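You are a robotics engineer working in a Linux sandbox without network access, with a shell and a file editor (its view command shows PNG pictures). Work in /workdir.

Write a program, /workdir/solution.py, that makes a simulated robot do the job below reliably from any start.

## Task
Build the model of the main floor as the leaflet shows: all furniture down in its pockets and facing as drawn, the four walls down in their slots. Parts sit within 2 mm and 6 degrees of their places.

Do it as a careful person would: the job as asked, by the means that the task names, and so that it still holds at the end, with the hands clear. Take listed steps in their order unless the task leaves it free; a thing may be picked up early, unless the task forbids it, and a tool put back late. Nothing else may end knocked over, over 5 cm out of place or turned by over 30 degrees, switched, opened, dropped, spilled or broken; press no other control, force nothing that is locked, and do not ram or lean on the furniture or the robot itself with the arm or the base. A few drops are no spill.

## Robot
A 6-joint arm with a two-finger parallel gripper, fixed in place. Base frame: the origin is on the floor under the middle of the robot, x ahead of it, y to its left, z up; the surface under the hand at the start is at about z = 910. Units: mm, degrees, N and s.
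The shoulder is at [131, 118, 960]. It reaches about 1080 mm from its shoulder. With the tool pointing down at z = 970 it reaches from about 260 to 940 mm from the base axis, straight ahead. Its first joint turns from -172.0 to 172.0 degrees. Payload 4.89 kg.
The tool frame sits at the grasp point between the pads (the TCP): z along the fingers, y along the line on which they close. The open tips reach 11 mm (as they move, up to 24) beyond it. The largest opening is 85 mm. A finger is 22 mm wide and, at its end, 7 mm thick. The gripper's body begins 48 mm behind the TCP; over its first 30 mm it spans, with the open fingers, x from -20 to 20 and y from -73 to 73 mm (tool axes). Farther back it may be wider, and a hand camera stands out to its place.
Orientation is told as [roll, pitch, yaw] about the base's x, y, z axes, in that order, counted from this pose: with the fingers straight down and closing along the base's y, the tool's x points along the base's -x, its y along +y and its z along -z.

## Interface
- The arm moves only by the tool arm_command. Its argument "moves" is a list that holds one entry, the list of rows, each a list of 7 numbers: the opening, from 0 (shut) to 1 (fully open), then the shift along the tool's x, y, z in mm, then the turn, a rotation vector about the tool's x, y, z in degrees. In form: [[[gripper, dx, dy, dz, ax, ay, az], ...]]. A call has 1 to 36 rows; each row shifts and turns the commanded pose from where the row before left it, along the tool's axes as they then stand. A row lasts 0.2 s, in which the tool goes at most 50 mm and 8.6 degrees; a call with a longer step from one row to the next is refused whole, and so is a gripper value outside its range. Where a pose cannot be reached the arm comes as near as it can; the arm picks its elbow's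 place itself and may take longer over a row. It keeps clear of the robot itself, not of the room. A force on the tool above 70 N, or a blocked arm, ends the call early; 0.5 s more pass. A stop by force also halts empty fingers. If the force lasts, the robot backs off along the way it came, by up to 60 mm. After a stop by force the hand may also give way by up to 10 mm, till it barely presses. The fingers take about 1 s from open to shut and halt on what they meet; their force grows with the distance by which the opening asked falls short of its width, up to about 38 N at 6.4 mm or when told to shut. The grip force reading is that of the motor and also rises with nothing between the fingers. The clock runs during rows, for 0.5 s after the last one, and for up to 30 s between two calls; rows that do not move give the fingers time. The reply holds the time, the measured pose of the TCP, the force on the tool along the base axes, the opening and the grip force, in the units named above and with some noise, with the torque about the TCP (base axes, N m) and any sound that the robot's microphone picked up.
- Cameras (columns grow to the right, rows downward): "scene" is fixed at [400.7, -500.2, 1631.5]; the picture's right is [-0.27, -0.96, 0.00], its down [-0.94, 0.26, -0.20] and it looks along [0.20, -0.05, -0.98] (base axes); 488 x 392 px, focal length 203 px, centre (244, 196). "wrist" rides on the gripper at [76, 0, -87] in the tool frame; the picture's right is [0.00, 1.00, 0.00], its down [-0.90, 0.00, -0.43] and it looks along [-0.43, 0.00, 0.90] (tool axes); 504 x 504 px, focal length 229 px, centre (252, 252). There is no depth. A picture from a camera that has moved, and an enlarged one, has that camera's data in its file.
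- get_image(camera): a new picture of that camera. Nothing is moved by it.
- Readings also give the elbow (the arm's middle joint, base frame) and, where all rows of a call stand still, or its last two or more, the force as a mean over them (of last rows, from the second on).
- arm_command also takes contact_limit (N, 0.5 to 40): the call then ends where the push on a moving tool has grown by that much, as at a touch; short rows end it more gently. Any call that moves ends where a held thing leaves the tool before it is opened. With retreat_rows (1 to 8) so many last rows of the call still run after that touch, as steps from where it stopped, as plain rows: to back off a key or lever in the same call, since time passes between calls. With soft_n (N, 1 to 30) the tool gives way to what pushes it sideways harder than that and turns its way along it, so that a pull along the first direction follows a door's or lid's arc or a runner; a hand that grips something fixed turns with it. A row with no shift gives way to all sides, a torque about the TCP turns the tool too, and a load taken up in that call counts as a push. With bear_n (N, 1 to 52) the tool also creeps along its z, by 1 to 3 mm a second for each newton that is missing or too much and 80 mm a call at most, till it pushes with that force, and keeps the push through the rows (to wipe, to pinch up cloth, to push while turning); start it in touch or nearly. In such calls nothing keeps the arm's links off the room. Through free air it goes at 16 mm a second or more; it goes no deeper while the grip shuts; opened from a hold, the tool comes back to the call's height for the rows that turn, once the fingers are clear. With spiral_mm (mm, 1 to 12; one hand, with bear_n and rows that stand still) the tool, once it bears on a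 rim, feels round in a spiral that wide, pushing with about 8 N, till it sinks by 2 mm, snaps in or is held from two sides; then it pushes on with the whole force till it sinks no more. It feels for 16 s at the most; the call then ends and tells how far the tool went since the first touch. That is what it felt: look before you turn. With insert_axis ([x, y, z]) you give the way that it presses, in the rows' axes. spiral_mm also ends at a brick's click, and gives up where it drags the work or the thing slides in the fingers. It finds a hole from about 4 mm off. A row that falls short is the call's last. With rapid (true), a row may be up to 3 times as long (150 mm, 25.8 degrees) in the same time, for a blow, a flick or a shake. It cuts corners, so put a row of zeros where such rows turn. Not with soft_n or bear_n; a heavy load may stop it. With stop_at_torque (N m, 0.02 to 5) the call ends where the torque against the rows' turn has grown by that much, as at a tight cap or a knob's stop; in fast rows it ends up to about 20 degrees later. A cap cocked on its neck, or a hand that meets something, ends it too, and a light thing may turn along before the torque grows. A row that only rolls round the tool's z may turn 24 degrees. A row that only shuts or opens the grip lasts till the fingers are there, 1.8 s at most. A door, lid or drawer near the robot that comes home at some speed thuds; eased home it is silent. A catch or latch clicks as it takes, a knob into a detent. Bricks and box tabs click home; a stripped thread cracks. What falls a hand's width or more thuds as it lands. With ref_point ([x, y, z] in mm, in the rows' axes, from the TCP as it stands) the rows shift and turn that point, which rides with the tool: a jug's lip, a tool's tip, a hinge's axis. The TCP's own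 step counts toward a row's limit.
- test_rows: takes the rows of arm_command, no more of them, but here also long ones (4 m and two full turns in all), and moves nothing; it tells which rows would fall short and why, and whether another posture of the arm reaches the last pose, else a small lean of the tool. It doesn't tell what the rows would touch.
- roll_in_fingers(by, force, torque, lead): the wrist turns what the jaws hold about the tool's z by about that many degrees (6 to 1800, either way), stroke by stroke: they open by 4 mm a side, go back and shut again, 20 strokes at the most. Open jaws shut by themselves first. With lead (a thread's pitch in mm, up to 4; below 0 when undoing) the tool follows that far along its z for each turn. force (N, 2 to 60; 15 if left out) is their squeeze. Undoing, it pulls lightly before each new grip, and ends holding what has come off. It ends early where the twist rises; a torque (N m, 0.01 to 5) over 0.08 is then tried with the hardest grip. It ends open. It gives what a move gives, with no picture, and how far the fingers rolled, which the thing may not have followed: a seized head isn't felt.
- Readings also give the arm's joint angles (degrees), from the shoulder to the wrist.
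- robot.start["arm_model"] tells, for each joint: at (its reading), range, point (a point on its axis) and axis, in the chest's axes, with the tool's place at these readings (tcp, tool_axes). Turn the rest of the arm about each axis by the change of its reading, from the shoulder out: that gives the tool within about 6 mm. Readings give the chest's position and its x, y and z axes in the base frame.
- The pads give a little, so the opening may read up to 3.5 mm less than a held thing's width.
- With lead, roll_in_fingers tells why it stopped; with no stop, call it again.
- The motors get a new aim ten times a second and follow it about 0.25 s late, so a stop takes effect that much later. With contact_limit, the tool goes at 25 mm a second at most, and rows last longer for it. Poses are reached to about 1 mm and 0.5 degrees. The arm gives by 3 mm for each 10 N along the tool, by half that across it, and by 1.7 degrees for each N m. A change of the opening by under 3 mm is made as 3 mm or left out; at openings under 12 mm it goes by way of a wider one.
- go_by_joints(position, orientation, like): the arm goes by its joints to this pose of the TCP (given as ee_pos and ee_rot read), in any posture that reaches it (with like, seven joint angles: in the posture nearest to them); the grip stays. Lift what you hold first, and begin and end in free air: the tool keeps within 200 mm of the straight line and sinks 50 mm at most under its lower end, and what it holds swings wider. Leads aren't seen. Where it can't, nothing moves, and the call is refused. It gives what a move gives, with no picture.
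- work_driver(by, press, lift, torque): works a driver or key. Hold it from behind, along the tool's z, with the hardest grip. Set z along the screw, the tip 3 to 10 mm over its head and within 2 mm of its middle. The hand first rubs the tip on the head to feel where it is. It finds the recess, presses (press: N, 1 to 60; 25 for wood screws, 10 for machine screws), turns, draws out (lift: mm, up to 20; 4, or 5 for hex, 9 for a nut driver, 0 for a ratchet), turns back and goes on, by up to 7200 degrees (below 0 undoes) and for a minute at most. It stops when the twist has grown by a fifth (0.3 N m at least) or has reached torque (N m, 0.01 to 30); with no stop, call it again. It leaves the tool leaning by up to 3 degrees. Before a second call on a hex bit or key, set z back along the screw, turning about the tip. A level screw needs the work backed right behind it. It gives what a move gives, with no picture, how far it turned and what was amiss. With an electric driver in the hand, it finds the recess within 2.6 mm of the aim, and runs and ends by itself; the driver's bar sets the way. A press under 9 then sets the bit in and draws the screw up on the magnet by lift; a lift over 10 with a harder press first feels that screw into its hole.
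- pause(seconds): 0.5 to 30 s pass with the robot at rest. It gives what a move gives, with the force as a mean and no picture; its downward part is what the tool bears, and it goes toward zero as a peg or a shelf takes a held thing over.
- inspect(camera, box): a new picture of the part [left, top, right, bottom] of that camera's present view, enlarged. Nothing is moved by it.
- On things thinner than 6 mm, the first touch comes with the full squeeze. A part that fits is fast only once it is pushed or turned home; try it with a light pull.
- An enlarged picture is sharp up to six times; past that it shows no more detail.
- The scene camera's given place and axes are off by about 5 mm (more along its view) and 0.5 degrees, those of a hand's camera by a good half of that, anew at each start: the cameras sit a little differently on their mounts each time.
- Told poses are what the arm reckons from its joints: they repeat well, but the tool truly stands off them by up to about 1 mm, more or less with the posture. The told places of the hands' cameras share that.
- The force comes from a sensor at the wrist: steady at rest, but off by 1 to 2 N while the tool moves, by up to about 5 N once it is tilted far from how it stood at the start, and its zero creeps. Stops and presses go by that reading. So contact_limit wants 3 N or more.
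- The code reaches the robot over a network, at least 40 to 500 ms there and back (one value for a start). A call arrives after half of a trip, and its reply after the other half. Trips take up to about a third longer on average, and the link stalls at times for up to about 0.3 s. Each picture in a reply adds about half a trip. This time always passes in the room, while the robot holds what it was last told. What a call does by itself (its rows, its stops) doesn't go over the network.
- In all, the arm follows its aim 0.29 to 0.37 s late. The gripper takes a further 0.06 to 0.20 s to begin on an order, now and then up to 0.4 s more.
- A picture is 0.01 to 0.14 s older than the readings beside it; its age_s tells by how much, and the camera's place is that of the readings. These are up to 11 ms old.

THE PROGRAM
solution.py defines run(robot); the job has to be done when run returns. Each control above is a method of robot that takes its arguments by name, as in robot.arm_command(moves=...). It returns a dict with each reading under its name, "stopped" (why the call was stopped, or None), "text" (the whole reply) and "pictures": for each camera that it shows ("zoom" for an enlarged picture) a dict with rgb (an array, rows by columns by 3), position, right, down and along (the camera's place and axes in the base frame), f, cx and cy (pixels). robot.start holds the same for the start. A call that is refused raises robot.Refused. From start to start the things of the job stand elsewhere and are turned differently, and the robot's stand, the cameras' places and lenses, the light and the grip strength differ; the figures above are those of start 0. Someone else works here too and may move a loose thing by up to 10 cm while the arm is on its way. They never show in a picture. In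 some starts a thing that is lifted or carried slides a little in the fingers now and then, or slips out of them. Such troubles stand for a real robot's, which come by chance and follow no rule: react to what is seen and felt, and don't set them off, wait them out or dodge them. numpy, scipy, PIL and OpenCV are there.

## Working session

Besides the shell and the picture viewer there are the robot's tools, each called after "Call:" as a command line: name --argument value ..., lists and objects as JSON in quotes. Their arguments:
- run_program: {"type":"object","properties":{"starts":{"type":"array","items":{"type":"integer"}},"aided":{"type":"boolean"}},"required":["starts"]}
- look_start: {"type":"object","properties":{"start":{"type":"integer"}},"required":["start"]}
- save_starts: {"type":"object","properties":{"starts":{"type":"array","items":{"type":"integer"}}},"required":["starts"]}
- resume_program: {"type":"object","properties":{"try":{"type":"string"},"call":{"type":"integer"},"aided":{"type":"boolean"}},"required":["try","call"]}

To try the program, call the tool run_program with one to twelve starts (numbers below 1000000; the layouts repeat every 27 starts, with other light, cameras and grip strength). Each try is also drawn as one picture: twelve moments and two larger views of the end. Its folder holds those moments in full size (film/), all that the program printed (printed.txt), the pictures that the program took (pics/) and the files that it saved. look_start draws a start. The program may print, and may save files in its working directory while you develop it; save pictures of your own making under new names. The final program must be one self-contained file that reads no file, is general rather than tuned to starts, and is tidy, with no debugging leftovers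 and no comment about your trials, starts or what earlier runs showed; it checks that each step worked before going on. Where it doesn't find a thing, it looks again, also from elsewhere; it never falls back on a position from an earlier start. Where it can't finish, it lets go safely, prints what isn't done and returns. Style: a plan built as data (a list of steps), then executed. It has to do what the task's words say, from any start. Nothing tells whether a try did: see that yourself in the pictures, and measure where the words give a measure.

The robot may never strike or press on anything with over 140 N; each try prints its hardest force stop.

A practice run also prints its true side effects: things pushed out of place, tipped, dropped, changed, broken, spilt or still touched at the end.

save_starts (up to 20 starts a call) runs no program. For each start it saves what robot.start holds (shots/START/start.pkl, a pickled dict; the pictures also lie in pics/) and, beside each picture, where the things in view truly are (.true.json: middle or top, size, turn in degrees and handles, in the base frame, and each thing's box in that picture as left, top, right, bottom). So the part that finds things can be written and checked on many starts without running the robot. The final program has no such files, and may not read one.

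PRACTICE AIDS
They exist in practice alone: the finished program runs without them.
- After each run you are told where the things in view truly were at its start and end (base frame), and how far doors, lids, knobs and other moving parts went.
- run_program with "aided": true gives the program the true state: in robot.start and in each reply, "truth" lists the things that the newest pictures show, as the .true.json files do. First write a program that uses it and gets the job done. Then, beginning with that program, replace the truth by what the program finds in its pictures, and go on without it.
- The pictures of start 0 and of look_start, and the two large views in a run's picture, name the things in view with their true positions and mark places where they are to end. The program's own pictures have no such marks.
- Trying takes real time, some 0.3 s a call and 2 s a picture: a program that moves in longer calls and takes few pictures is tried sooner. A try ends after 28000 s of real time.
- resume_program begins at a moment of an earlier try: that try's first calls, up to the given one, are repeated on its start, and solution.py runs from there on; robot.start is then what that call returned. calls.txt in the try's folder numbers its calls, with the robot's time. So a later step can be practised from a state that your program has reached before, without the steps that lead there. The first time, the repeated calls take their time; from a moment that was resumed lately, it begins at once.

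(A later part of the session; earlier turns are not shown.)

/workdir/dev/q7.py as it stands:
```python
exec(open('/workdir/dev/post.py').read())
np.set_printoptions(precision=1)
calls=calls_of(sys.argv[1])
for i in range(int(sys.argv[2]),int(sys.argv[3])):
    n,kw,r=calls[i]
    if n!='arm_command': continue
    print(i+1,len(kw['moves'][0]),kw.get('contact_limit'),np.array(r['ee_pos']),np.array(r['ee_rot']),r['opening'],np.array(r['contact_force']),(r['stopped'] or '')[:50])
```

```bash
cd /workdir; grep -n "def put" -A110 src/*.py | cut -d- -f3- | head -220
```

```text
src/90_build.py:143:    def put(self, sites):
        """Sets the load down on one of the sites, and draws the hand back."""
        berth, thing = self.bring(sites), self.load
        where, depth = berth.site.where, berth.site.depth(berth.site.where)
        seat = self.seat_of(thing.kind, where)
        if seat is self.base:
            self.insert(inv(seat.pose) @ where, depth)
        elif seat:
            self.stand_in(seat, inv(seat.pose) @ where, depth)
        else:
            self.carry(shift(z=9) @ where @ self.grasp.tool, step=5, contact_limit=6)
            self.carry(shift(z=-6) @ where @ self.grasp.tool, step=2, contact_limit=4)
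        self.load = None
        self.let_go(thing, berth)

    def insert(self, place, depth):
        """Lines the load up with its place on the base, and lowers it in."""
        thing, hand, shape = self.load, self.hand, self.load.kind.shape

        def look_at_base():
            at = apply(self.base.pose, place[:3, 3])
            view = hand.picture(at, 90 + 0.4 * shape.radius)
            view.screens.append((Shape(*shape.grown(1)), thing.pose))
            if not self.track_base([view], at):
                self.carry(shift(z=20) @ hand.tool)
                self.survey_base()
                raise Trouble("the base was not where it had been")

        look_at_base()
        for _ in range(3):
            self.level_on_rim(self.base.pose @ place @ shift(z=depth))
            self.look_at_load(levelled=True)
            look_at_base()
            if (self.slot_in if thing.kind.rest else self.tap_in)(self.base.pose @ place, depth):
                return
            self.carry(shift(z=5) @ hand.tool, step=3)
        raise Trouble("it did not go in")

    def level_on_rim(self, above):
        """Presses the load on the rim beside its hole: that tells its height, and levels a wall in the fingers."""
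        aside, reach, force = (7, 15, 15) if self.load.kind.rest else (2.5, 8, 5)
        tool = above @ self.grasp.tool
        beside = tool @ shift(y=np.copysign(aside, tool[:3, 1] @ (above[:3, 3] - self.base.centre)))
        self.carry(shift(z=reach) @ beside, step=5, contact_limit=6)
        self.carry(shift(z=-reach) @ beside, step=reach / 5, contact_limit=force)
        higher = (self.hand.tool - beside)[2, 3]
        if higher > reach + 3:
            raise Trouble("something is in the way")
        self.grasp = Grasp(shift(z=higher) @ self.grasp.tool, self.grasp.width)
        self.carry(shift(z=reach / 2) @ self.hand.tool, step=4)

    def tap_in(self, place, depth):
        """Lowers the load into its hole; where it meets the rim, a little aside. Returns whether it is down."""
        hand, home = self.hand, place @ self.grasp.tool
        across = bearing(home[:, 1])

        def height():
            return (hand.tool - home)[2, 3]

        for x, y in ((0, 0), (0.7, 0), (-0.7, 0), (0, 0.6), (0, -0.6), (0, 0)):
            aside = shift(*(x * heading(across - 90) + y * heading(across))) @ home
            self.carry(shift(z=depth + 2 - height()) @ hand.tool, shift(z=depth + 2) @ aside, shift(z=-3) @ aside,
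                       step=1.2, contact_limit=5)
            if height() < depth - 1.2:
                self.carry(shift(z=-4 - height()) @ hand.tool, step=1.2, contact_limit=10)
            if height() < depth / 2:
                return True
        hand.feel_in()
        self.check_load()
        return height() < depth - 1.5

    def slot_in(self, place, depth):
        """Puts one corner of a wall into its slot, slides it to the slot's end, and lowers the other corner.

        Returns whether it is down.
        """
        shape = self.load.kind.shape
        half = shape.hi[0, 0]
        space = Space(self.bodies(self.load, self.base), self.grasp.width, (shape, inv(self.grasp.tool)))

        def tipped(end, short, sunk, rise, sway=0.0):
            corner = place @ shift(end * (half - short), sway, depth - sunk)
            return corner @ turn(Y, end * np.degrees(rise / 2 / half)) @ shift(-end * half) @ self.grasp.tool

        end = max((-1, 1), key=lambda end: space.room_along(tipped(end, 3, -3, 9), tipped(end, -2.5, 6, 9)))
        self.carry(tipped(end, 3, -3, 9), step=3)
        self.hand.follow([tipped(end, 3, sunk, 9, 2.4 * np.sin(i * np.pi / 6))
                          for i, sunk in enumerate(np.linspace(-2, 4, 25))])
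        self.carry(tipped(end, 3, 6, 9), tipped(end, -2.5, 6, 9), tipped(end, -2.5, 6, 0), step=1.2, contact_limit=8)
        self.carry(tipped(end, -2.5, 8, 0), tipped(end, 0, depth - 1, 0), tipped(end, 0, depth + 4, 0), step=1.2,
                   contact_limit=6)
        return (self.hand.tool - place @ self.grasp.tool)[2, 3] < depth - 4

    def stand_in(self, rest, stance, depth):
        """Stands a wall in a rest. It first touches the rest's top, which tells where its lower edge is."""
        hand, view = self.hand, self.hand.picture(rest.centre, rest.kind.shape.radius + 30)
        view.screens.append((Shape(*self.load.kind.shape.grown(1)), self.load.pose))
        self.track([view], [rest])
        tipped = rest.pose @ turn(Y, 3) @ stance
        beside = shift(*(12 * rest.pose[:3, 1])) @ tipped @ self.grasp.tool
        self.carry(shift(z=depth + 22) @ beside, step=5, contact_limit=6)
        self.carry(shift(z=-10) @ beside, step=2, contact_limit=4)
        if not self.tap_in(shift(z=(hand.tool - beside)[2, 3] - depth) @ tipped, depth):
            raise Trouble("it did not go into a rest")

    def slide(self, thing):
        """Slides a wall that lies too flat to be grasped, under the finger tips. Returns whether there was a way."""
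        hand, normal = self.hand, thing.pose[:3, 1] * np.sign(thing.pose[2, 1])
        if not thing.kind.rest or normal[2] < 0.92:
            return False
        flat = turn_about(thing.centre, unit(np.cross(normal, Z)), np.degrees(np.arccos(min(normal[2], 1))))
```

```bash
cd /workdir; cat src/90_build.py
```

```text
# ------------------------------------------------------------- the building

ROUNDS = 14     # looks at a step's part before the step is given up
SLIDING_OPENING = 44.0


class Mover(Surveyor):
    """Takes a part, watches how it lies in the fingers, and sets it down."""

    def site(self, thing, where, twist=0.0):
        """The site of a part in this pose: on the base, in a rest, on the table or, for a wall, leaning on things."""
        seat, balls = self.seat_of(thing.kind, where), carried(where[None], balls_of(thing.kind.shape))
        under = [seat] if seat else []
        if thing.kind.rest and not seat:
            under = [other for other in self.things if other is not thing and room_for(balls, [other.body])[0] < 12]
        rim = max((apply(other.pose, other.kind.shape.corners)[:, 2].max() for other in under), default=self.level)
        return Site(thing.kind, where, [self.table, *(other.body for other in under)], rim,
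                    [self.scene_camera, *self.bodies(thing, *under)], twist)

    def spare_sites(self, thing, stances_wanted):
        """Where a part can be set down to be taken anew: a wall in an empty rest, furniture on a free spot."""
        if thing.kind.rest:
            taken = [self.seat_of(other.kind, other.pose) for other in self.things if other is not thing]
            empty = sorted(set(self.rests()) - set(taken), key=lambda rest: norm(rest.centre - thing.centre))
            poses = (rest.pose @ turn(Z, angle) @ stance
                     for rest in empty for stance in stances_wanted for angle in (0, 180))
            return [self.site(thing, where) for where in poses
                    if not clashes(thing.kind.shape, where, self.bodies(thing), 1)]
        towards, distance = self.edge
        spots = np.array([about_axis(towards + aside, out, self.level)
                          for aside, out in lattice(range(-52, 53, 2), range(440, 761, 20))])
        free = np.minimum((spots - SHOULDER) @ heading(towards) - distance - 40,
                          room_for(np.c_[spots + 10 * Z, np.zeros(len(spots))][:, None], self.bodies(thing), 130.0))
        spot = spots[np.argmax(free - 0.04 * norm(spots - thing.centre, axis=1))]
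        return [self.site(thing, flat_pose(*spot, yaw) @ stance)
                for stance in stances_wanted for yaw in range(0, 360, 40)]

    def reach_for(self, thing, berth):
        """Brings the open fingers round a part, after a last look. Returns the correction that this look made."""
        hand, shape = self.hand, thing.kind.shape
        hand.asked, thing.measured = berth.opening, False
        self.go(berth.clear)
        view = hand.picture(thing.centre, 1.2 * shape.radius + 6)
        match = align([view], shape, thing.pose, (1.2, 1.2, 0.7, 0.3, 0.3, 1), self.near(thing.centre, thing),
                      step=shape.radius / 25)
        if match.count > 30 and (match.support < 0.4 or gap(match.pose, thing.pose)[0] > 4):
            raise Trouble("it is not where it was")
        change = match.pose @ inv(thing.pose) if match.count > 30 else pose()
        if hand.line(change @ berth.tool, step=5, contact_limit=6):
            self.back_out(thing, berth, "the fingers met something")
        return change

    def back_out(self, thing, berth, why):
        thing.refused += (berth.grasp,)
        self.hand.grip(berth.opening)
        self.hand.line(berth.clear)
        raise Trouble(why)

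    def take(self, thing, berth):
        change, hand, width = self.reach_for(thing, berth), self.hand, berth.grasp.width
        widest = berth.opening - 4 if thing.kind.rest and berth.site.twist else width + min(5, width / 2)
        if not max(width - 5, width / 2) < hand.grip(0) < widest:
            self.back_out(thing, berth, "the fingers did not close on it")
        missed = to_vector(inv(change @ berth.tool) @ hand.tool) * (1, 0, 1, 0, 1, 0)
        self.load, self.grasp = thing, Grasp(berth.grasp.tool @ to_pose(missed), width)
        thing.refused = ()
        self.carry(*(change @ tool for tool in berth.lift), step=8)

    def straighten(self, thing, berth, place):
        """Stands up a wall that leans in its slot, between fingers that are nearly shut."""
        self.reach_for(thing, berth)
        self.hand.grip(berth.grasp.width + 2.5)
        self.hand.line(place @ berth.grasp.tool, step=2, contact_limit=6)
        thing.pose = place
        self.let_go(thing, berth)

    def let_go(self, thing, berth):
        hand = self.hand
        hand.grip(berth.opening)
        if thing.kind.rest:     # a wall may tip as it is let go: the fingers, nearly shut, stand it upright
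            hand.grip(berth.grasp.width + 2.5)
            hand.grip(berth.opening)
        hand.line(hand.tool @ inv(berth.tool) @ berth.clear, step=8)
        thing.view = hand.picture(thing.centre, max(1.25 * thing.kind.shape.radius, 50))

    def look_at_load(self, levelled=False):
        """Measures how the part lies in the fingers, where it may have slid or swung, or has been levelled."""
        thing, hand = self.load, self.hand
        shape, others = thing.kind.shape, self.near(thing.centre, thing)
        pinch, across = hand.tool @ self.grasp.pinch, hand.tool[:3, 1]
        pinch[:3, 0] = unit(np.cross(across, Z))
        pinch[:3, 2] = np.cross(pinch[:3, 0], across)

        def doubt(match):
            slide = to_vector(inv(pinch) @ match.pose @ inv(thing.pose) @ pinch)
            odd = abs(slide[2]) - 2.2 if levelled else slide[2] - 3     # against the touch, or against its weight
            return abs(slide) @ (1, 0, 0.3, 0, 2, 0) + (0 if thing.kind.rest else 30 * max(odd, 0))

        def best_fit(views, guess, reach, spread, tries, step, chance):
            slides = [pinch @ to_pose(slide) @ inv(pinch) for slide in SCATTER[:tries] * reach]
            first, *more = (align(views, shape, slide @ guess, spread, others, pinch, step, rounds=3)
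                            for slide in (pose(), *slides))
            return max([first, *more], key=lambda match: match.evidence(chance) - doubt(match) + 8 * (match is first))

        if thing.kind.rest:
            if not by_the_top(self.grasp.tool):
                return
            corner, middle = near_end(shape, self.grasp.tool)[1], self.grasp.tool[:3, 3] * X + shape.hi[0] * Z
            views = [hand.picture(apply(thing.pose, (corner + middle + 24 * unit(corner - middle)) / 2), 58)]
            if levelled:
                spread = (2.5, 0.4, 0.5, 0.15, 0.4, 0.3)
                guess = best_fit(views, thing.pose, (16, 0, 0, 0, 0, 0), spread, 12, 1.0, 0.5).pose
                views.append(hand.picture(apply(guess, corner), 10))
                best = best_fit(views, guess, (2, 0, 0, 0, 0, 0), (0.7, 0.1, 0.3, 0.05, 0.2, 0.1), 4, 0.5, 0.5)
            else:
                best = best_fit(views, thing.pose, (11, 0, 9, 0, 9, 0), (2.5, 0.4, 2, 0.15, 2, 0.3), 30, 1.0, 0.5)
        else:
            views, step = [hand.picture(thing.centre, 1.1 * shape.radius + 6)], shape.radius / 35
            tight, (sag, give) = (0.03, 0.2, 1, 0.2, 0.6, 0.3), (0, 0.7) if levelled else (14, 3)
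            best = align(views, shape, thing.pose, tight, others, pinch, step)
            if best.support < 0.65 or doubt(best) > 3:
                sunk = best_fit(views, thing.pose, (0, 0, sag, 0, 0, 0), tight, sag, step, 0.35)
                slid = best_fit(views, best.pose, (8, 0, sag, 0, 8, 0), (3, 0.2, give, 0.2, 3, 0.5), 40, step, 0.35)
                best = max(sunk, slid if doubt(slid) > 3 else sunk, key=lambda match: match.evidence() - doubt(match))
        if best.support > 0.45 and best.count > 50:
            thing.pose, self.grasp = best.pose, Grasp(inv(best.pose) @ hand.tool, self.grasp.width)

    def bring(self, sites):
        """Carries the load to above one of the sites, as it truly lies in the fingers. Returns that berth."""
        for _ in range(3):
            planned = self.grasp
            berth = cheapest(site.berth(planned) for site in sites)
            if berth is None:
                break
            self.go(berth.lift[-1])
            self.look_at_load()
            if max(gap(planned.tool, self.grasp.tool)) < 4:
                return berth
        raise Trouble("it cannot be set down there as it lies in the fingers")

    def put(self, sites):
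        """Sets the load down on one of the sites, and draws the hand back."""
        berth, thing = self.bring(sites), self.load
        where, depth = berth.site.where, berth.site.depth(berth.site.where)
        seat = self.seat_of(thing.kind, where)
        if seat is self.base:
            self.insert(inv(seat.pose) @ where, depth)
        elif seat:
            self.stand_in(seat, inv(seat.pose) @ where, depth)
        else:
            self.carry(shift(z=9) @ where @ self.grasp.tool, step=5, contact_limit=6)
            self.carry(shift(z=-6) @ where @ self.grasp.tool, step=2, contact_limit=4)
        self.load = None
        self.let_go(thing, berth)

    def insert(self, place, depth):
        """Lines the load up with its place on the base, and lowers it in."""
        thing, hand, shape = self.load, self.hand, self.load.kind.shape

        def look_at_base():
            at = apply(self.base.pose, place[:3, 3])
            view = hand.picture(at, 90 + 0.4 * shape.radius)
            view.screens.append((Shape(*shape.grown(1)), thing.pose))
            if not self.track_base([view], at):
                self.carry(shift(z=20) @ hand.tool)
                self.survey_base()
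                raise Trouble("the base was not where it had been")

        look_at_base()
        for _ in range(3):
            self.level_on_rim(self.base.pose @ place @ shift(z=depth))
            self.look_at_load(levelled=True)
            look_at_base()
            if (self.slot_in if thing.kind.rest else self.tap_in)(self.base.pose @ place, depth):
                return
            self.carry(shift(z=5) @ hand.tool, step=3)
        raise Trouble("it did not go in")

    def level_on_rim(self, above):
        """Presses the load on the rim beside its hole: that tells its height, and levels a wall in the fingers."""
        aside, reach, force = (7, 15, 15) if self.load.kind.rest else (2.5, 8, 5)
        tool = above @ self.grasp.tool
        beside = tool @ shift(y=np.copysign(aside, tool[:3, 1] @ (above[:3, 3] - self.base.centre)))
        self.carry(shift(z=reach) @ beside, step=5, contact_limit=6)
        self.carry(shift(z=-reach) @ beside, step=reach / 5, contact_limit=force)
        higher = (self.hand.tool - beside)[2, 3]
        if higher > reach + 3:
            raise Trouble("something is in the way")
        self.grasp = Grasp(shift(z=higher) @ self.grasp.tool, self.grasp.width)
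        self.carry(shift(z=reach / 2) @ self.hand.tool, step=4)

    def tap_in(self, place, depth):
        """Lowers the load into its hole; where it meets the rim, a little aside. Returns whether it is down."""
        hand, home = self.hand, place @ self.grasp.tool
        across = bearing(home[:, 1])

        def height():
            return (hand.tool - home)[2, 3]

        for x, y in ((0, 0), (0.7, 0), (-0.7, 0), (0, 0.6), (0, -0.6), (0, 0)):
            aside = shift(*(x * heading(across - 90) + y * heading(across))) @ home
            self.carry(shift(z=depth + 2 - height()) @ hand.tool, shift(z=depth + 2) @ aside, shift(z=-3) @ aside,
                       step=1.2, contact_limit=5)
            if height() < depth - 1.2:
                self.carry(shift(z=-4 - height()) @ hand.tool, step=1.2, contact_limit=10)
            if height() < depth / 2:
                return True
        hand.feel_in()
        self.check_load()
        return height() < depth - 1.5

    def slot_in(self, place, depth):
        """Puts one corner of a wall into its slot, slides it to the slot's end, and lowers the other corner.

        Returns whether it is down.
        """
        shape = self.load.kind.shape
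        half = shape.hi[0, 0]
        space = Space(self.bodies(self.load, self.base), self.grasp.width, (shape, inv(self.grasp.tool)))

        def tipped(end, short, sunk, rise, sway=0.0):
            corner = place @ shift(end * (half - short), sway, depth - sunk)
            return corner @ turn(Y, end * np.degrees(rise / 2 / half)) @ shift(-end * half) @ self.grasp.tool

        end = max((-1, 1), key=lambda end: space.room_along(tipped(end, 3, -3, 9), tipped(end, -2.5, 6, 9)))
        self.carry(tipped(end, 3, -3, 9), step=3)
        self.hand.follow([tipped(end, 3, sunk, 9, 2.4 * np.sin(i * np.pi / 6))
                          for i, sunk in enumerate(np.linspace(-2, 4, 25))])
        self.carry(tipped(end, 3, 6, 9), tipped(end, -2.5, 6, 9), tipped(end, -2.5, 6, 0), step=1.2, contact_limit=8)
        self.carry(tipped(end, -2.5, 8, 0), tipped(end, 0, depth - 1, 0), tipped(end, 0, depth + 4, 0), step=1.2,
                   contact_limit=6)
        return (self.hand.tool - place @ self.grasp.tool)[2, 3] < depth - 4

    def stand_in(self, rest, stance, depth):
        """Stands a wall in a rest. It first touches the rest's top, which tells where its lower edge is."""
        hand, view = self.hand, self.hand.picture(rest.centre, rest.kind.shape.radius + 30)
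        view.screens.append((Shape(*self.load.kind.shape.grown(1)), self.load.pose))
        self.track([view], [rest])
        tipped = rest.pose @ turn(Y, 3) @ stance
        beside = shift(*(12 * rest.pose[:3, 1])) @ tipped @ self.grasp.tool
        self.carry(shift(z=depth + 22) @ beside, step=5, contact_limit=6)
        self.carry(shift(z=-10) @ beside, step=2, contact_limit=4)
        if not self.tap_in(shift(z=(hand.tool - beside)[2, 3] - depth) @ tipped, depth):
            raise Trouble("it did not go into a rest")

    def slide(self, thing):
        """Slides a wall that lies too flat to be grasped, under the finger tips. Returns whether there was a way."""
        hand, normal = self.hand, thing.pose[:3, 1] * np.sign(thing.pose[2, 1])
        if not thing.kind.rest or normal[2] < 0.92:
            return False
        flat = turn_about(thing.centre, unit(np.cross(normal, Z)), np.degrees(np.arccos(min(normal[2], 1))))
        flat = shift(z=self.level + 3 - thing.centre[2]) @ flat @ thing.pose
        downhill = normal * normal[2] - Z
        spot = thing.centre + 3 * normal + 35 * downhill / (norm(downhill) + 0.04)
        for yaw in bearing(normal) + np.array([0, 180, 90, 270]):
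            tool = flat_pose(*spot, yaw) @ DOWN @ shift(z=-tip_reach(SLIDING_OPENING))
            moves = self.sliding_way(thing, flat, tool)
            if moves is not None:
                hand.asked, thing.measured = SLIDING_OPENING, False
                self.go(shift(z=25) @ tool)
                hand.line(shift(z=-8) @ tool, step=4, contact_limit=4)
                hand.line(*(shift(*move) @ hand.tool for move in moves[1:]), step=8, bear_n=7)
                thing.pose = shift(*(hand.tool - tool)[:2, 3]) @ flat
                hand.line(shift(z=40) @ hand.tool)
                return True
        return False

    def sliding_way(self, thing, flat, tool):
        """Shifts that take a wall off what it lies on or, if that is the table, till it juts out over the near edge."""
        (towards, distance), (lo, hi) = self.edge, plate(thing.kind).bounds
        inward, along = heading(towards), heading(towards + 90)
        far = (thing.centre - SHOULDER) @ inward - distance - 26
        if far < 10:
            return None
        rows = int(far / 20) + 1
        size, first = (rows + 9, 81), (rows, 40)
        moves = (lattice(*map(np.arange, size)) - first) @ [inward * far / rows, 20 * along]
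        spans = (np.linspace(lo[i], hi[i], int((hi - lo)[i] / 16)) for i in (0, 2))
        points = apply(flat, lattice(next(spans), [0], next(spans))) + moves[:, None]
        balls = np.c_[points.reshape(-1, 3), np.zeros(points.size // 3)][:, None]
        clear = room_for(balls, self.bodies(thing), 10.0).reshape(*size, -1)
        joints = joints_for(np.array([shift(*move) @ tool for move in moves]))
        space = Space([self.scene_camera, *self.bodies(thing)], SLIDING_OPENING)
        room = np.hstack([space.room(part)[0] for part in np.array_split(joints, size[0])]).reshape(size)
        free, near = clear.min(2) > -1.5, norm(moves, axis=1).reshape(size) < 130
        toll = np.where((room > 4) & (free | near), 1 + (10 - clear).sum(2) / 5 + np.maximum(20 - room, 0) / 4, np.inf)
        goal = clear.min(2) > 6
        if free[first]:
            aside = (thing.centre + moves).reshape(*size, 3) @ along
            goal &= (abs(aside - SHOULDER @ along) > 400) & (abs(aside - self.base.centre @ along) < 520)
            goal[1:] = False
        way = cheapest_way(toll, first, goal & np.isfinite(toll))
        return None if way is None else moves.reshape(*size, 3)[tuple(way.T)]

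    def empty_hand(self):
        """After trouble: looks for a part that has slipped out, or sets down one that is still held."""
        for _ in range(4):
            with contextlib.suppress(Trouble):
                if thing := self.load:
                    self.carry(shift(z=8) @ self.hand.tool)
                    self.look_at_load()
                    self.put(self.spare_sites(thing, stances(thing.kind)[:1 if thing.pose[2, 2] > 0.7 else None]))
        if self.load:
            raise Trouble(f"the {self.load.kind.name} cannot be set down")
        if thing := self.fallen:
            self.fallen = None
            self.hand.grip(40)
            self.lose(thing, fallen=True)


class Builder(Mover):
    """Carries out the steps. Each round looks at a part and then, unless it sits in its place, moves it."""

    def __init__(self, robot):
        super().__init__(robot)
        self.changed = self.shaken = False      # whether a part was moved, or there was trouble, since the review

    def places(self, step):
        return [self.base.pose @ step.place @ turn(Z, angle) for angle in step.kind.same]

    def place_near(self, thing, step):
        return min(self.places(step), key=lambda place: gap(place, thing.pose)[1])

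    def sits(self, thing, step, lean=1.5):
        """Whether all corners of a part's foot are down in their place, and its middle leans by less than so far."""
        shape = step.kind.shape
        foot = np.vstack([lattice(*zip(lo[:2], hi[:2]), [0]) for lo, hi in zip(shape.lo[:step.kind.feet], shape.hi)])
        if step.kind is DINING:     # its turn hardly shows, but must be right once its middle is down
            foot = np.zeros((1, 3))
        offsets = (abs(apply(thing.pose, foot) - apply(place, foot)) for place in self.places(step))
        return (thing.kind is step.kind and norm(thing.pose[:2, 2]) * shape.centre[2] < lean
                and any((offset < (4.5, 4.5, 0.55 * step.depth)).all() for offset in offsets))

    def open_steps(self):
        return [step for step in PLAN if all(thing.step is not step for thing in self.things)]

    def build(self):
        """Takes the steps in their order. One that is held up is tried again after each later one."""
        self.survey()
        rounds, held_up, late, number = collections.Counter(), set(), set(), PLAN[0].number
        while True:
            step = next((step for step in self.open_steps() if step not in held_up and rounds[step] < ROUNDS), None)
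            if self.changed and (step is None or step.number != number or self.shaken):
                self.review()
            elif step is None:
                return
            else:
                number = step.number
                done = self.carry_out(step, rounds, sweeps=1 if step in late else len(SWEEPS))
                held_up = set() if done else held_up | {step}
                late |= held_up

    def carry_out(self, step, rounds, sweeps):
        """Returns whether the step's part was seen to sit in its place. A missing one is worth so many sweeps."""
        passed_over = []
        while rounds[step] < ROUNDS:
            try:
                thing = self.part_for(step, passed_over)
                if thing is None:
                    if not sweeps or family(step.kind)[0] not in self.missing():
                        return False
                    sweeps -= 1
                    self.sweep(fallen=True)
                    self.mistaken = []
                elif not thing.measured:
                    rounds[step] += 1
                    self.examine(thing)
                elif self.sits(thing, step):
                    thing.step, thing.pose = step, self.place_near(thing, step)
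                    return True
                elif not self.move(thing, step):
                    passed_over.append(thing)
            except Trouble as trouble:
                print(f"{step.kind.name}: {trouble}")
                self.shaken = True
                self.empty_hand()
                if self.missing():      # it may be a missing part that is in the way
                    self.search_around(self.places(step)[0][:3, 3], 130, fallen=True)
        return False

    def move(self, thing, step):
        """Takes a part to the step's place, or a stage on the way there. Returns whether it could be got at."""
        if thing.kind is not step.kind:
            return False
        transfer = self.plan(thing, step)
        if transfer is None:
            return self.slide(thing)
        source, target = transfer
        self.changed = True
        if thing.kind.rest and self.sits(thing, step, lean=8):
            self.straighten(thing, source, self.place_near(thing, step))
        else:
            self.take(thing, source)
            self.put([target.site])
        return True

    def part_for(self, step, passed_over):
        """The likeliest loose part for a step; None if there is none."""
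        loose = [thing for thing in self.things
                 if thing.kind in family(step.kind) and not thing.step and thing not in passed_over]
        place = self.places(step)[0][:3, 3]
        return min(loose, key=lambda thing: (thing.kind is not step.kind, norm(thing.centre - place)), default=None)

    def plan(self, thing, step):
        """Berths for the move to the step's place or, failing that, to where a better grasp can be had; or None."""
        kind, upright = thing.kind, thing.pose[2, 2] > 0.7
        if kind.rest:
            twists = (0,) if abs(thing.pose[2, 1]) < 0.5 else (0, 15, 25, 35, 42, 50, 58)
        else:
            twists = (0,) if self.over_base(thing.centre) else (0, 15, -15, 30, -30, 42, -42)
        sources = [self.site(thing, thing.pose, twist) for twist in twists]
        goals = [self.site(thing, place) for place in self.places(step)]
        grasps = [grasp for grasp in grasps_of(kind) if grasp not in thing.refused]
        precise = [grasp for grasp in grasps if not kind.rest or by_the_top(grasp.tool)]
        if not any(goal.berth(grasp) for grasp in precise for goal in goals):
            return None
        standing, *others = stances(kind)
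        stages = [[standing]] + [[stance for stance in others if can_be_righted(kind, stance) == wanted]
                                 for wanted in (() if upright else (True, False))]
        options = [(precise, sources, goals, 30) if kind.rest else (precise, sources[:1], goals, 8)]
        options += [(grasps, sources, self.spare_sites(thing, stage), 60) for stage in stages]
        return next(filter(None, itertools.starmap(best_transfer, options)), None)

    def review(self):
        """Looks the model over, and opens the steps of parts that no longer seem to sit."""
        self.changed = self.shaken = False
        views = self.survey_base()
        for thing in [thing for thing in self.things if thing.step]:
            shape, others = thing.kind.shape, self.near(thing.centre, thing)
            leans = [thing.pose @ turn(X, angle) for angle in ((0, 4, -4) if thing.kind.rest else (0,))]
            match = max((align(views, shape, where, (1, 1, 1, 0.7, 0.5, 1), others, where, shape.radius / 20)
                         for where in leans), key=Match.evidence)
            if match.count > 30 and (match.support < 0.45 or not self.sits(Thing(thing.kind, match.pose), thing.step)):
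                thing.step, thing.measured = None, False

    def leave(self):
        """Lowers and lets go what is still held, and lifts the hand clear."""
        hand = self.hand
        if self.load:
            hand.line(shift(z=self.level - self.load.centre[2]) @ hand.tool, contact_limit=4)
            hand.grip(self.grasp.width + 10)
        hand.line(shift(z=max(self.level + WALL_HEIGHT + 60 - hand.tool[2, 3], 0)) @ hand.tool, contact_limit=10)


def run(robot):
    builder = Builder(robot)
    try:
        builder.build()
    except Trouble as trouble:
        print(f"Stopped: {trouble}")
    builder.leave()
    for step in builder.open_steps():
        print(f"Not done: the {step.kind.name} of step {step.number} is not in its place.")
```

```bash
cd /workdir; cat src/70_hand.py src/82_transfer.py; ls runs | tail -12; python3 dev/q7.py 040 62 74
```

```text
# ------------------------------------------------------ driving the robot

class Trouble(Exception):
    """Something did not go as it should."""


def camera_of(picture):
    u, _, v = np.linalg.svd(np.c_[picture["right"], picture["down"], picture["along"]])
    return pose(u @ v, picture["position"])


class Hand:
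    """The robot, moved by poses in the base frame."""

    def __init__(self, robot):
        self.robot, self.reply = robot, robot.start
        self.aim, self.asked = self.tool, WIDEST    # the commanded pose, as well as it is known, and opening
        self.lens = inv(self.tool) @ camera_of(robot.start["pictures"]["wrist"])
        self.focal = robot.start["pictures"]["wrist"]["f"]
        self.mount = np.eye(4)      # the camera's true pose, seen from its told pose

    @property
    def tool(self):
        rotation = Rotation.from_euler("xyz", self.reply["ee_rot"], degrees=True).as_matrix()
        return pose(rotation, self.reply["ee_pos"]) @ DOWN

    @property
    def joints(self):
        return joints_for(self.tool)

    @property
    def opening(self):
        return float(np.clip(self.reply["opening"], 0, WIDEST))

    def send(self, rows, **options):
        grip = float(np.clip(self.asked / WIDEST, 0, 1))
        try:
            self.reply = self.robot.arm_command(moves=[[[grip, *map(float, row)] for row in rows]], **options)
        except self.robot.Refused as refusal:
            raise Trouble(f"a move was refused: {refusal}") from None
        return self.reply["stopped"]

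    def follow(self, tools, **options):
        """Goes through these poses, a row for each, and comes to rest. Returns why it stopped, if it did."""
        aims = [self.aim, *tools, tools[-1], tools[-1]]
        rows = [to_vector(inv(a) @ b) for a, b in zip(aims, aims[1:])]
        for first in range(0, len(rows), 36):
            stopped = self.send(rows[first:first + 36], **options)
            if stopped or gap(self.tool, aims[min(first + 36, len(rows))])[0] > 15:
                self.aim = self.tool
                return stopped or "the arm fell short"
        self.aim = blend(tools[-1], self.tool, min(0.5 + gap(aims[0], tools[-1])[0] / 200, 1))
        return None

    def line(self, *tools, step=12.0, **options):
        return self.follow(straight([self.aim, *tools], step)[1:], **options)

    def travel(self, joints, space):
        """Follows a route, the more slowly the less room it has."""
        tools, pace = arm_at(joints)[0], np.clip(1.2 * space.room(joints)[0], 14, 46)
        rows = [self.aim]
        for tool, following, step in zip(tools, tools[1:], ndimage.minimum_filter1d(pace, 7)):
            distance, angle = gap(rows[-1], following)
            if max(distance, angle / 0.17) > step:
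                rows.append(tool)
        return self.follow(straight([*rows, tools[-1]], 47)[1:])

    def feel_in(self):
        """Feels round in a spiral, pushing lightly downward, till the load sinks into its hole."""
        self.send([np.zeros(6)] * 3, bear_n=9, spiral_mm=3, insert_axis=(-self.tool[2, :3]).tolist())
        self.aim = self.tool

    def grip(self, opening):
        self.asked = opening
        self.send([np.zeros(6)])
        return self.opening

    def picture(self, target, radius):
        """A view from the hand's camera, enlarged to so many mm around the target."""
        x, y, depth = apply(inv(self.tool @ self.lens @ self.mount), target)
        half = float(np.clip(self.focal * radius * norm((x, y, depth)) / depth ** 2, 42, 251))
        u, v = np.clip(252 + self.focal * np.array([x, y]) / depth, half, 504 - half).tolist()
        picture = self.robot.inspect(camera="wrist", box=[u - half, v - half, u + half, v + half])["pictures"]["zoom"]
        fingers = Shape(*hand_shape(round(self.opening)).grown(1.2)[:14])
        return View(picture, camera_of(picture) @ self.mount, [(fingers, self.tool)])


# ------------------------------------------- how to take a part and set it down

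@dataclass(eq=False)
class Grasp:
    tool: np.ndarray    # in the part's frame
    width: float
    cost: float = 0.0
    bite: float = 20.0  # how much of the pads' length lies on a wall

    @property
    def pinch(self):
        """The frame, in the tool's, about which a held part slides and swings."""
        return shift(z=tip_reach(self.width) - 10)


def near_end(shape, tool):
    """The lower and upper corner at the camera's end of a wall, for this pose of the tool in the wall's frame."""
    ends = (shape.corners * (1, 0, 1))[[0, 1, 4, 5]].reshape(2, 2, 3)
    return max(ends, key=lambda end: end[1] @ tool[:3, 0])


def by_the_top(tool):
    """Whether a wall is held about the middle of its top, for this pose of the tool in the wall's frame."""
    x, _, z = apply(tool, 15 * Z)
    return abs(x) < 55 and z > 85 and tool[2, 2] < -0.45


def blindness(shape, tool):
    """The cost of not seeing a held wall's end, which tells how it lies in the fingers."""
    x, _, z = apply(inv(tool @ LENS), near_end(shape, tool)).T
    lower, upper = np.degrees(np.arctan2(x, z))
    return 6 if not -35 < upper < 14 else 0 if upper + 1 < lower < 17 else 2.5


@functools.cache
def grasps_of(kind):
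    """Each grip of a kind from either side, at any lean and more or less deep; the plainest first."""
    grasps = []
    for rank, (*point, axis, width) in enumerate(kind.grips):
        options = []
        for side, lean, short in lattice((-1, 1), range(-180, 180, 10), (0, 8, 15) if kind.rest else (0, 5, 10)):
            along = apply(turn(axis, lean), Y if axis[2] else -Z)
            tool = pose(np.c_[np.cross(side * axis, along), side * axis, along], point)
            tool = tool @ shift(z=10 - short - tip_reach(width))
            cost = (5 if axis[2] else (lean / 30) ** 2) + short / 2 + (0 if kind is DINING else 0.4 * min(rank, 8))
            if kind.rest:
                pads = apply(tool, np.outer(tip_reach(width) - np.arange(40), Z))
                bite = (plate(kind).distance(pads) < 0).sum()
                options += [Grasp(tool, width, cost + blindness(kind.shape, tool), bite)] * int(bite > 10)
            else:
                options.append(Grasp(tool, width, cost))
        hands = carried(np.array([option.tool for option in options]), balls_of(hand_shape(width + 6)))
        grasps += itertools.compress(options, room_for(hands, [(kind.shape, pose())], 3.0) > 1.5)
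    return sorted(grasps, key=lambda grasp: grasp.cost)


def can_be_righted(kind, stance):
    """Whether a quarter turn about the line on which the fingers close can stand a part up from this stance."""
    level_grips = any(abs(stance[2, :3] @ axis) + abs(axis[2]) < 0.3 for *_, axis, _ in kind.grips)
    return level_grips and stance[2, 2] > -0.3


@dataclass(eq=False)
class Site:
    """A pose of a part, the bodies that carry it there, the height up to which they reach, and the bodies around."""
    kind: Kind
    where: np.ndarray
    supports: list
    rim: float
    bodies: list
    twist: float = 0.0      # by which the closing fingers are to turn the part

    def depth(self, where):
        return max(self.rim - apply(where, self.kind.shape.corners)[:, 2].min(), 0)

    def squared(self, grasp):
        """The part's pose once the fingers have turned it, and how much wider they must open for that.

        Furniture swivels on the table. A wall is scooped up by its raised edge, with the hand steeper than it lies.
        """
        tool, slope = self.where @ grasp.tool, np.tan(np.radians(abs(self.twist)))
        if self.kind.rest:
            pivot, axis = tip_reach(grasp.width) - grasp.bite / 2, tool[:3, 0] * np.sign(tool[2, 1])
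            return turn_about(apply(tool, pivot * Z), axis, self.twist) @ self.where, slope * grasp.bite
        return turn_about(apply(tool, grasp.pinch[:3, 3]), Z, self.twist) @ self.where, slope * (22 + grasp.width / 3)

    def berth(self, grasp):
        """The free ways to and from this site for a grasp; None if there are none."""
        turned, slack = self.squared(grasp)
        tool, around = turned @ grasp.tool, [*self.bodies, *self.supports]
        if tool[2, 2] > -0.3 or abs(tool[2, 1]) > 0.45 and not self.kind.rest:
            return None
        joints = joints_for(tool)
        closed = Space(around, grasp.width).room(joints)[0][0] if within_range(joints) else 0
        if closed < 0.8:
            return None
        openings = np.minimum(grasp.width + slack + np.array([18, 12, 7]), WIDEST)
        empties = [Space([*around, (self.kind.shape, self.where)], opening) for opening in openings]
        rooms = [empty.room(joints)[0][0] for empty in empties]
        best = np.argmax(np.minimum(rooms, 3.5))
        if rooms[best] < 0.8:
            return None
        least = min(closed - 0.3, rooms[best] - 0.3, 1.5)
        clear = self.way_in(tool, empties[best], least)
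        lift = None if clear is None else self.way_out(tool, grasp, least)
        if lift is None:
            return None
        cost = 4 / (min(closed, rooms[best]) + 0.5) + max(30 - joints[2], 0) / 10 + abs(self.twist) / 6 + 0.5 * best
        covered = hidden(apply(self.where, self.kind.shape.corners), (tool @ LENS)[:3, 3], self.bodies)
        return Berth(self, grasp, tool, openings[best], clear, lift, cost + 1.5 * covered + abs(joints[5]) / 400)

    def way_in(self, tool, empty, least):
        """A pose above the part from which the open hand can go straight to the grasp."""
        inward = unit((SHOULDER - tool[:3, 3]) * (1, 1, 0))
        inward -= tool[:3, 1] * (tool[:3, 1] @ inward)
        top, along = apply(self.where, self.kind.shape.corners)[:, 2].max(), tool[:3, 2]
        rise = max(top + 14 - apply(tool, tip_reach(empty.opening) * Z)[2], 25)
        backs = (shift(*(way * min(rise / way[2], 90))) @ tool
                 for way in (unit(Z - along), -along, Z, unit(Z + 2 * inward)))
        return next((back for back in backs if empty.room_along(back) > 4 and empty.room_along(tool, back) > least),
                    None)

    def way_out(self, tool, grasp, least):
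        """Poses that lift the part out of its seat and well clear of all around."""
        load, out = (self.kind.shape, inv(grasp.tool)), shift(z=self.depth(tool @ inv(grasp.tool)) + 4) @ tool
        loaded = Space(self.bodies, grasp.width, load)
        least = min(least, loaded.room_along(tool) - 0.5)
        raised = Space([*self.bodies, *self.supports], grasp.width, load)
        asides = [0 * X, *(far * heading(angle) for far in (22, 45) for angle in range(0, 360, 45))]
        moves = np.array([aside + rise * Z for aside in asides for rise in (18, 40, 65, 100, 135)])
        ends = np.array([shift(*move) @ out for move in moves])
        rooms = raised.room(joints_for(ends))[0]
        for i in np.argsort(moves[:, 2] + 0.3 * norm(moves, axis=1) - 8 * np.minimum(rooms, 16))[:8]:
            if rooms[i] > 4 and loaded.room_along(tool, out, ends[i]) > least:
                return [out, ends[i]]
        return None


@dataclass(eq=False)
class Berth:
    """How the hand serves a site: open, it comes and goes by clear, and loaded by lift."""
    site: Site
    grasp: Grasp
    tool: np.ndarray
    opening: float
    clear: np.ndarray
    lift: list
    cost: float


def cheapest(berths):
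    return min(filter(None, berths), key=lambda berth: berth.cost, default=None)


def best_transfer(grasps, sources, targets, limit):
    """The cheapest berths at one of the sources and one of the targets that share a grasp, or None."""
    best = None
    for grasp in grasps:
        if grasp.cost + 1.0 > limit:
            break
        start = next(filter(None, (site.berth(grasp) for site in sources
                                   if grasp.cost + abs(site.twist) / 6 + 1.0 < limit)), None)
        end = start and cheapest(itertools.islice(filter(None, (site.berth(grasp) for site in targets)), 4))
        if end and grasp.cost + start.cost + end.cost < limit:
            best, limit = (start, end), grasp.cost + start.cost + end.cost
    return best
035_start8107
036_start14003
036_start15125
036_start16222
036_start17330
036_start18441
036_start8107
037_start8107
038_start0
039_start0
039_start7
040_start8107
63 1 None [700.1 430.3 942.8] [ 0.4 20.  39.8] 42.4 [-1.2 -0.1 -0.2] 
64 6 None [700.4 430.4 965.2] [ 0.4 19.9 40.3] 42.4 [-1.3 -0.3 -1.5] 
65 36 None [ 669.4  428.6 1017.6] [  0.6 -70.1 -70.4] 42.4 [-3.7  0.3  2.8] 
66 2 None [ 669.3  428.5 1017.6] [  0.7 -70.  -70.6] 42.4 [-3.3  0.4  3. ] 
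68 5 6 [ 669.1  428.6 1017.5] [  0.9 -70.1 -70.8] 42.4 [-2.6  0.4  2. ] stopped in row 3: the force on the tool changed by
69 17 4 [ 669.2  428.4 1017.6] [  0.7 -70.  -70.5] 42.4 [-2.8  1.   1.8] stopped in row 3: the force on the tool changed by
70 1 None [ 669.3  428.4 1017.5] [  0.6 -69.9 -70.5] 60.1 [-2.9  0.6  0.6] 
71 7 None [ 669.3  428.  1056.9] [ -0.1 -69.8 -70.1] 60.1 [-2.9  0.7  0.2] 
73 36 None [ 703.5  388.6 1096.4] [ 4.1 13.7 31.3] 60.1 [-1.3 -0.8 -0.4] 
74 10 None [ 754.3  388.8 1102.4] [ 15.5 -14.7  80.8] 60.1 [-0.8 -0.3 -0.2] 
```

```bash
cd /workdir; cat dev/q7.py; ls runs/040_start8107; sed -n 1,200p runs/040_start8107/calls.txt | sed -n 60,76p | cut -c1-600; cat src/80_room.py
```

```text
exec(open('/workdir/dev/post.py').read())
np.set_printoptions(precision=1)
calls=calls_of(sys.argv[1])
for i in range(int(sys.argv[2]),int(sys.argv[3])):
    n,kw,r=calls[i]
    if n!='arm_command': continue
    print(i+1,len(kw['moves'][0]),kw.get('contact_limit'),np.array(r['ee_pos']),np.array(r['ee_rot']),r['opening'],np.array(r['contact_force']),(r['stopped'] or '')[:50])
calls.txt
film
film.png
full.txt
log.pkl
pics
printed.txt
solution.py
60 167.9 s arm_command
61 174.4 s arm_command
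62 174.4 s inspect
63 174.7 s inspect
64 177.3 s arm_command
65 179.7 s arm_command
66 181.3 s arm_command
67 181.3 s inspect
68 181.6 s inspect
69 186.4 s arm_command
70 188.4 s arm_command
71 190.1 s arm_command
72 192.5 s arm_command
73 192.5 s inspect
74 195.8 s arm_command
75 195.9 s inspect
76 204.5 s arm_command


# ------------------------------------------------ what stands on the table

@dataclass(eq=False)
class Thing:
    kind: Kind
    pose: np.ndarray
    step: Step = None       # the step by which it is built in
    view: View = None       # a close view from above that is yet to be used
    measured: bool = False  # whether it was examined since it last may have moved
    proven: bool = False    # whether a close look has ever borne it out
    known: bool = False     # whether its kind is beyond doubt
    tumbled: bool = False   # whether it may have come to lie any way up
    refused: tuple = ()     # grasps that have failed on it where it is

    @property
    def body(self):
        return self.kind.shape, self.pose

    @property
    def centre(self):
        return apply(self.pose, self.kind.shape.centre)


def slab(towards, near, top):
    """A body that begins so far from the arm's first axis, in this direction."""
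    return Shape(box(near, 1600, -1500, 1500, 600, top, STONE)), flat_pose(*SHOULDER[:2], 0, towards)


class Workplace:
    """The hand, what is known of the things around it, and the ways to look at them."""

    def __init__(self, robot):
        self.hand, self.things, self.level = Hand(robot), [], TABLE_HEIGHT
        self.edge = 0.0, 400.0      # direction and distance of the table's near edge
        self.unseen = []            # space that may hold things not yet found
        self.load = self.grasp = None       # the part in the fingers, and how it is held
        self.fallen = None          # a part that has slipped out and is yet to be looked for
        eye = robot.start["pictures"]["scene"]["position"]
        self.scene_camera = Shape(box(-40, 40, -40, 40, -30, 60, BLACK)), shift(*eye)

    @property
    def table(self):
        return slab(*self.edge, self.level)

    def bodies(self, *but):
        return [thing.body for thing in self.things if thing not in but]

    def near(self, point, *but):
        """The bodies that may hide or touch something at this point."""
        return [thing.body for thing in self.things
                if thing not in but and norm(thing.centre - point) < thing.kind.shape.radius + 190]

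    def space(self):
        bodies = [self.table, self.scene_camera, *self.unseen, *self.bodies(self.load)]
        load = self.load and (self.load.kind.shape, inv(self.grasp.tool))
        return Space(bodies, max(self.hand.opening, self.hand.asked), load)

    def go(self, tool):
        space = self.space()
        ends = self.hand.joints, joints_for(tool)
        joints = space.low_route(*ends) if self.load else None
        if joints is None:
            joints = space.route(*ends, self.level + WALL_HEIGHT + 20)
        stopped = "there is no free way" if joints is None else self.hand.travel(joints, space)
        self.check_load()
        if stopped:
            raise Trouble(f"the arm did not get there: {stopped}")

    def carry(self, *tools, **options):
        self.hand.line(*tools, **options)
        self.check_load()

    def check_load(self):
        if self.load:
            self.load.pose = self.hand.tool @ inv(self.grasp.tool)
            if self.hand.opening < self.grasp.width / 2:
                self.load, self.fallen = None, self.load
                raise Trouble("it slipped out of the fingers")

    def viewpoints(self, target, distance, slant, azimuths, roll=180, points=None, blockers=()):
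        """Tool poses, best first, from which the camera sees the points at a target about as wished."""
        a, b, c, d, e, f = SCATTER.T
        slants, aside = np.clip(slant + 55 * b ** 3, 0, 62), 180 * a ** 3
        distances = distance * 1.7 ** (0.6 * c ** 3 + 0.4 * c ** 4)
        angles = np.c_[np.resize(azimuths, len(a)) + aside, 180 - slants, roll * d]
        sight = Rotation.from_euler("ZYZ", angles, degrees=True)
        tools = np.tile(np.eye(4), (len(a), 1, 1))
        tools[:, :3, :3] = (sight * Rotation.from_euler("YX", np.c_[8 + 8 * e, 12 * f], degrees=True)).as_matrix()
        eyes = target - distances[:, None] * sight.apply(Z)
        tools[:, :3, 3] = eyes - tools[:, :3, :3] @ self.hand.lens[:3, 3]
        joints = joints_for(tools)
        cost = (((slants - slant) / 12) ** 2 + (np.log(distances / distance) / 0.25) ** 2 + (aside / 25) ** 2
                + norm((joints - self.hand.joints) * JOINT_SWEEP, axis=1) / 400 + 3 * (1 + tools[:, 2, 2]))
        reachable = np.flatnonzero(within_range(joints))
        order, space, chosen = reachable[np.argsort(cost[reachable])], self.space(), []
        for first in range(0, len(order), 40):
            batch = order[first:first + 40]
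            for i in batch[space.room(joints[batch])[0] > 15]:
                chosen.append((cost[i] + (0 if points is None else 25 * hidden(points, eyes[i], blockers)), i))
            if chosen and min(chosen)[0] < cost[batch[-1]]:
                break
        return [tools[i] for _, i in sorted(chosen)]

    def look(self, target, radius, *wishes, **more):
        """Goes where the target can be seen, and takes a picture of so many mm around it."""
        for tool in self.viewpoints(target, *wishes, **more)[:4]:
            with contextlib.suppress(Trouble):
                self.go(tool)
                return self.hand.picture(target, radius)
        raise Trouble("there is no place to look from")

    def looks(self, wishes):
        """The views for as many of these wishes as can be met."""
        views = []
        for wish in wishes:
            with contextlib.suppress(Trouble):
                views.append(self.look(*wish))
        return views
```

```bash
cd /workdir; cat dev/spy.py dev/main.py dev/i_8107.py; cat runs/040_start8107/printed.txt | head -60
```

```text
import pickle
class Spy:
    def __init__(s,r): s.r=r;s.start=r.start;s.Refused=r.Refused;s.log=[];s.last=r.start;s.truth={};s.n=0;s.calls=[];s.hook=None;s.note(r.start)
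    def note(s,rep):
        s.last_truth=rep.get('truth') or []
        for t in rep.get('truth') or []: s.truth[(t['name'],tuple(t['centre']))]={k:v for k,v in t.items() if k!='box'}
    def __getattr__(s,n):
        def call(**kw):
            if n=='arm_command' and s.hook: return s.hook(kw)
            rep=getattr(s.r,n)(**kw);s.note(rep);s.n+=1
            if 'ee_pos' in rep: s.last=rep
            s.calls.append((n,kw,{k:v for k,v in rep.items() if k not in('pictures','truth')}))
            for p in rep.get('pictures',{}).values():
                s.log.append(dict(p,rgb=cv2.imencode('.jpg',p['rgb'],[1,97])[1],ee_pos=s.last['ee_pos'],ee_rot=s.last['ee_rot'],opening=s.last['opening'],call=s.n,truth=[t for t in s.last_truth if 'wall' in t['name']]))
            return rep
        return call
np.set_printoptions(suppress=True,linewidth=170,precision=2)
KINDS={s.kind.name:s.kind for s in PLAN}
def truth_things(truth,lv=910):
    T=[]
    for t in truth:
        if 'yaw' not in t: continue
        k=KINDS.get(t['name'][6:]);W=flat_pose(*t['centre'][:2],lv,t['yaw'])
        if t['name']=='model base': T.insert(0,Thing(BASE,W))
        if k:
            if k.rest: T+=[Thing(k.rest,W),Thing(k,W@k.stance)]
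            else: T.append(Thing(k,W))
        if 'leaf' in t['name']: T.append(Thing(LEAFLET,W@shift(y=-97)@LEAFLET.stance))
    return T
import time,traceback
_run=run
def run(robot):
    robot=Spy(robot);t0=time.time()
    import builtins,re
    full=open('full.txt','w')
    def pr(*a,**k):
        line=' '.join(map(str,a));full.write(line+'\n');full.flush()
        if not re.search(r'examine 1|plan lean(?!.*STAGE)|search missing \[\]|in hand|taps ok|rim ok',line): builtins.print(line[:170])
    globals()['print']=pr
    def tap(cls,name,fmt):
        f=getattr(cls,name)
        def g(self,*a,**k):
            n,p=robot.n,len(robot.log)
            r=f(self,*a,**k);s=fmt(self,r,*a,**k)
            if s: print(f'[{n} p{p} {time.time()-t0:.0f}s] {name}',s,flush=True)
            return r
        setattr(cls,name,g)
    def V(m): return ' '.join('%.1f'%x for x in to_vector(m))
    def P(t): return '%s %s yaw %.0f up %.2f'%(t.kind.name,t.centre.round(),bearing(t.pose[:,0]),t.pose[2,2])
    st={}
    def idf(s,r,views,thing,spread,others,fine):
        if fine==25 and (spread[0]==2 or r.support>float(st['id'][:4])): st['id']='%.2f/%d'%(r.support,r.count)
    tap(Surveyor,'identify',idf)
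    tap(Surveyor,'survey',lambda s,r:f'edge {np.array(s.edge)} level {s.level:.1f} n={len(s.things)} missing {[k.name for k in s.missing()]}')
    tap(Surveyor,'search',lambda s,r,*a:f'missing {[k.name for k in s.missing()]}')
    def ex(s,r,t):
        o=[V(inv(p)@t.pose) for x in PLAN if x.kind is t.kind for p in s.places(x) if gap(p,t.pose)[0]<15 and gap(p,t.pose)[1]<44]
        return f"{t.measured*1} {st['id']} "+(t.kind.name+' off '+o[0] if o else P(t))
    tap(Surveyor,'examine',ex)
    tap(Builder,'plan',lambda s,r,t,x:'BLOCKED '+P(t) if r is None else 'lean %.0f w%d tw%d cost %.1f+%.1f+%.1f %s'%(np.degrees(np.arccos(-r[0].tool[2,2])),r[0].grasp.width,r[0].site.twist,r[0].grasp.cost,r[0].cost,r[1].cost,'' if s.seat_of(t.kind,r[1].site.where) is s.base else 'STAGE'))
    f0=Builder.look_at_load
    f5=Builder.level_on_rim
    def lor(s,a):
        g=s.grasp;f5(s,a);d=(s.grasp.tool-g.tool)[2,3];print(f'   [{robot.n}] rim%s %.1f'%(' ok' if abs(d)<2.5 else '',d))
    Builder.level_on_rim=lor
    tap(Builder,'straighten',lambda s,r,t,*a:t.kind.name)
    def lal(s,**k):
        g=s.grasp;f0(s,**k);d=inv(g.pinch)@inv(s.grasp.tool)@g.tool@g.pinch
        if max(gap(d,np.eye(4)))>2: print(f'   [{robot.n} p{len(robot.log)-1}] in hand',V(d))
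    Builder.look_at_load=lal
    tap(Hand,'feel_in',lambda s,r:(s.reply['stopped'] or 'timeout')[:40])
    f3=Builder.tap_in
    def ti(s,place,depth):
        n=robot.n;r=f3(s,place,depth);z=(place@s.grasp.tool)[2,3]
        hs=[float(round(c[2]['ee_pos'][2]-z,1)) for c in robot.calls[n:]]
        print(f'   [{n}] taps'+(' ok' if len(hs)<3 else ''),hs,r);return r
    Builder.tap_in=ti
    f1=Hand.follow
    def fol(s,tools,**k):
        r=f1(s,tools,**k)
        if r and 'as much as was asked' not in r: print(f'   [{robot.n}] STOP',r[:150],np.array(s.reply['contact_force']))
        return r
    Hand.follow=fol
    B=[];i0=Builder.__init__
    def init(s,r): i0(s,r);B.append(s)
    Builder.__init__=init
    tap(Builder,'review',lambda s,r:' '.join(t.kind.name for t in s.things if not t.step and t.known and s.over_base(t.centre)))
    f7=Surveyor.move_base
    def mb(s,w):
        d=to_vector(inv(s.base.pose)@w);f7(s,w)
        if norm(d[:2])>2.5: print(f'   [{robot.n} p{len(robot.log)-1}] base jump',V(to_pose(d)))
    Surveyor.move_base=mb
    tap(Builder,'stand_in',lambda s,*a:'ok')
    tap(Builder,'slide',lambda s,r,t:f'{r} '+P(t))
    if 'inject' in globals(): inject(robot)
    try: _run(robot)
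    except Exception: builtins.print(traceback.format_exc()[-900:])
    b=B[0]
    import resource;print('peak MB',resource.getrusage(0).ru_maxrss//1024)
    pickle.dump((robot.log,list(robot.truth.values()),robot.start['pictures'],b.hand.mount,[(t.kind.name,t.pose) for t in b.things],robot.calls),open('log.pkl','wb'))
def inject(robot):
    r=robot.pause(seconds=.5)
    robot.start=dict(r,pictures={c:robot.get_image(camera=c)['pictures'][c] for c in('scene','wrist')})
    s0=Surveyor.survey
    def survey(b):
        h=b.hand;h.grip(40);h.line(shift(z=1150-h.tool[2,3])@h.tool)
        b.sweep=lambda *a,**k:None;s0(b);b.unseen=[];del b.sweep
        seen={}
        for (n,c),t in robot.truth.items():
            if 'sink' not in n: seen[n,tuple(np.round(np.array(c)/20))]=t
        for t in truth_things(list(seen.values()),b.level):
            if t.kind not in (BASE,LEAFLET):
                if b.over_base(t.centre):
                    t.step=next(s for s in PLAN if s.kind is t.kind);t.pose=b.base.pose@t.step.place
                if t.kind is ISLAND: t.pose=shift(y=-7)@t.pose
                b.things.append(t)
        b.fallen=Thing(SINK,flat_pose(790,270,1000,0));b.things.append(b.fallen);b.shaken=True;b.empty_hand()
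    Surveyor.survey=survey
    o=Builder.open_steps;Builder.open_steps=lambda b:[s for s in o(b) if s.number==2]
[5 p2 55s] survey edge [ -0.35 239.  ] level 911.9 n=2 missing ['fridge', 'range', 'sink counter', 'island', 'dining table', 'chair', 'chair', 'chair', 'chair', 'lamp tab
[42 p19 122s] plan lean 0 w42 tw0 cost 8.2+1.6+0.9 STAGE
[59 p24 199s] plan lean 20 w42 tw0 cost 10.7+0.8+0.8 STAGE
[84 p32 265s] search missing ['sink counter']
[72 p27 281s] examine 0 0.18/1043 sink counter [680. 412. 986.] yaw -180 up 0.00
[96 p38 334s] plan lean 20 w42 tw0 cost 8.2+3.2+0.6 STAGE
[113 p43 382s] plan lean 50 w24 tw0 cost 1.8+0.9+0.5 STAGE
   [144] taps [5.1, 0.4, 0.3] True
   [170] STOP stopped in row 6: the held thing left the tool; the commanded pose is now the measured one [-2.   0.2  6.1]
island: it slipped out of the fingers
peak MB 289
```

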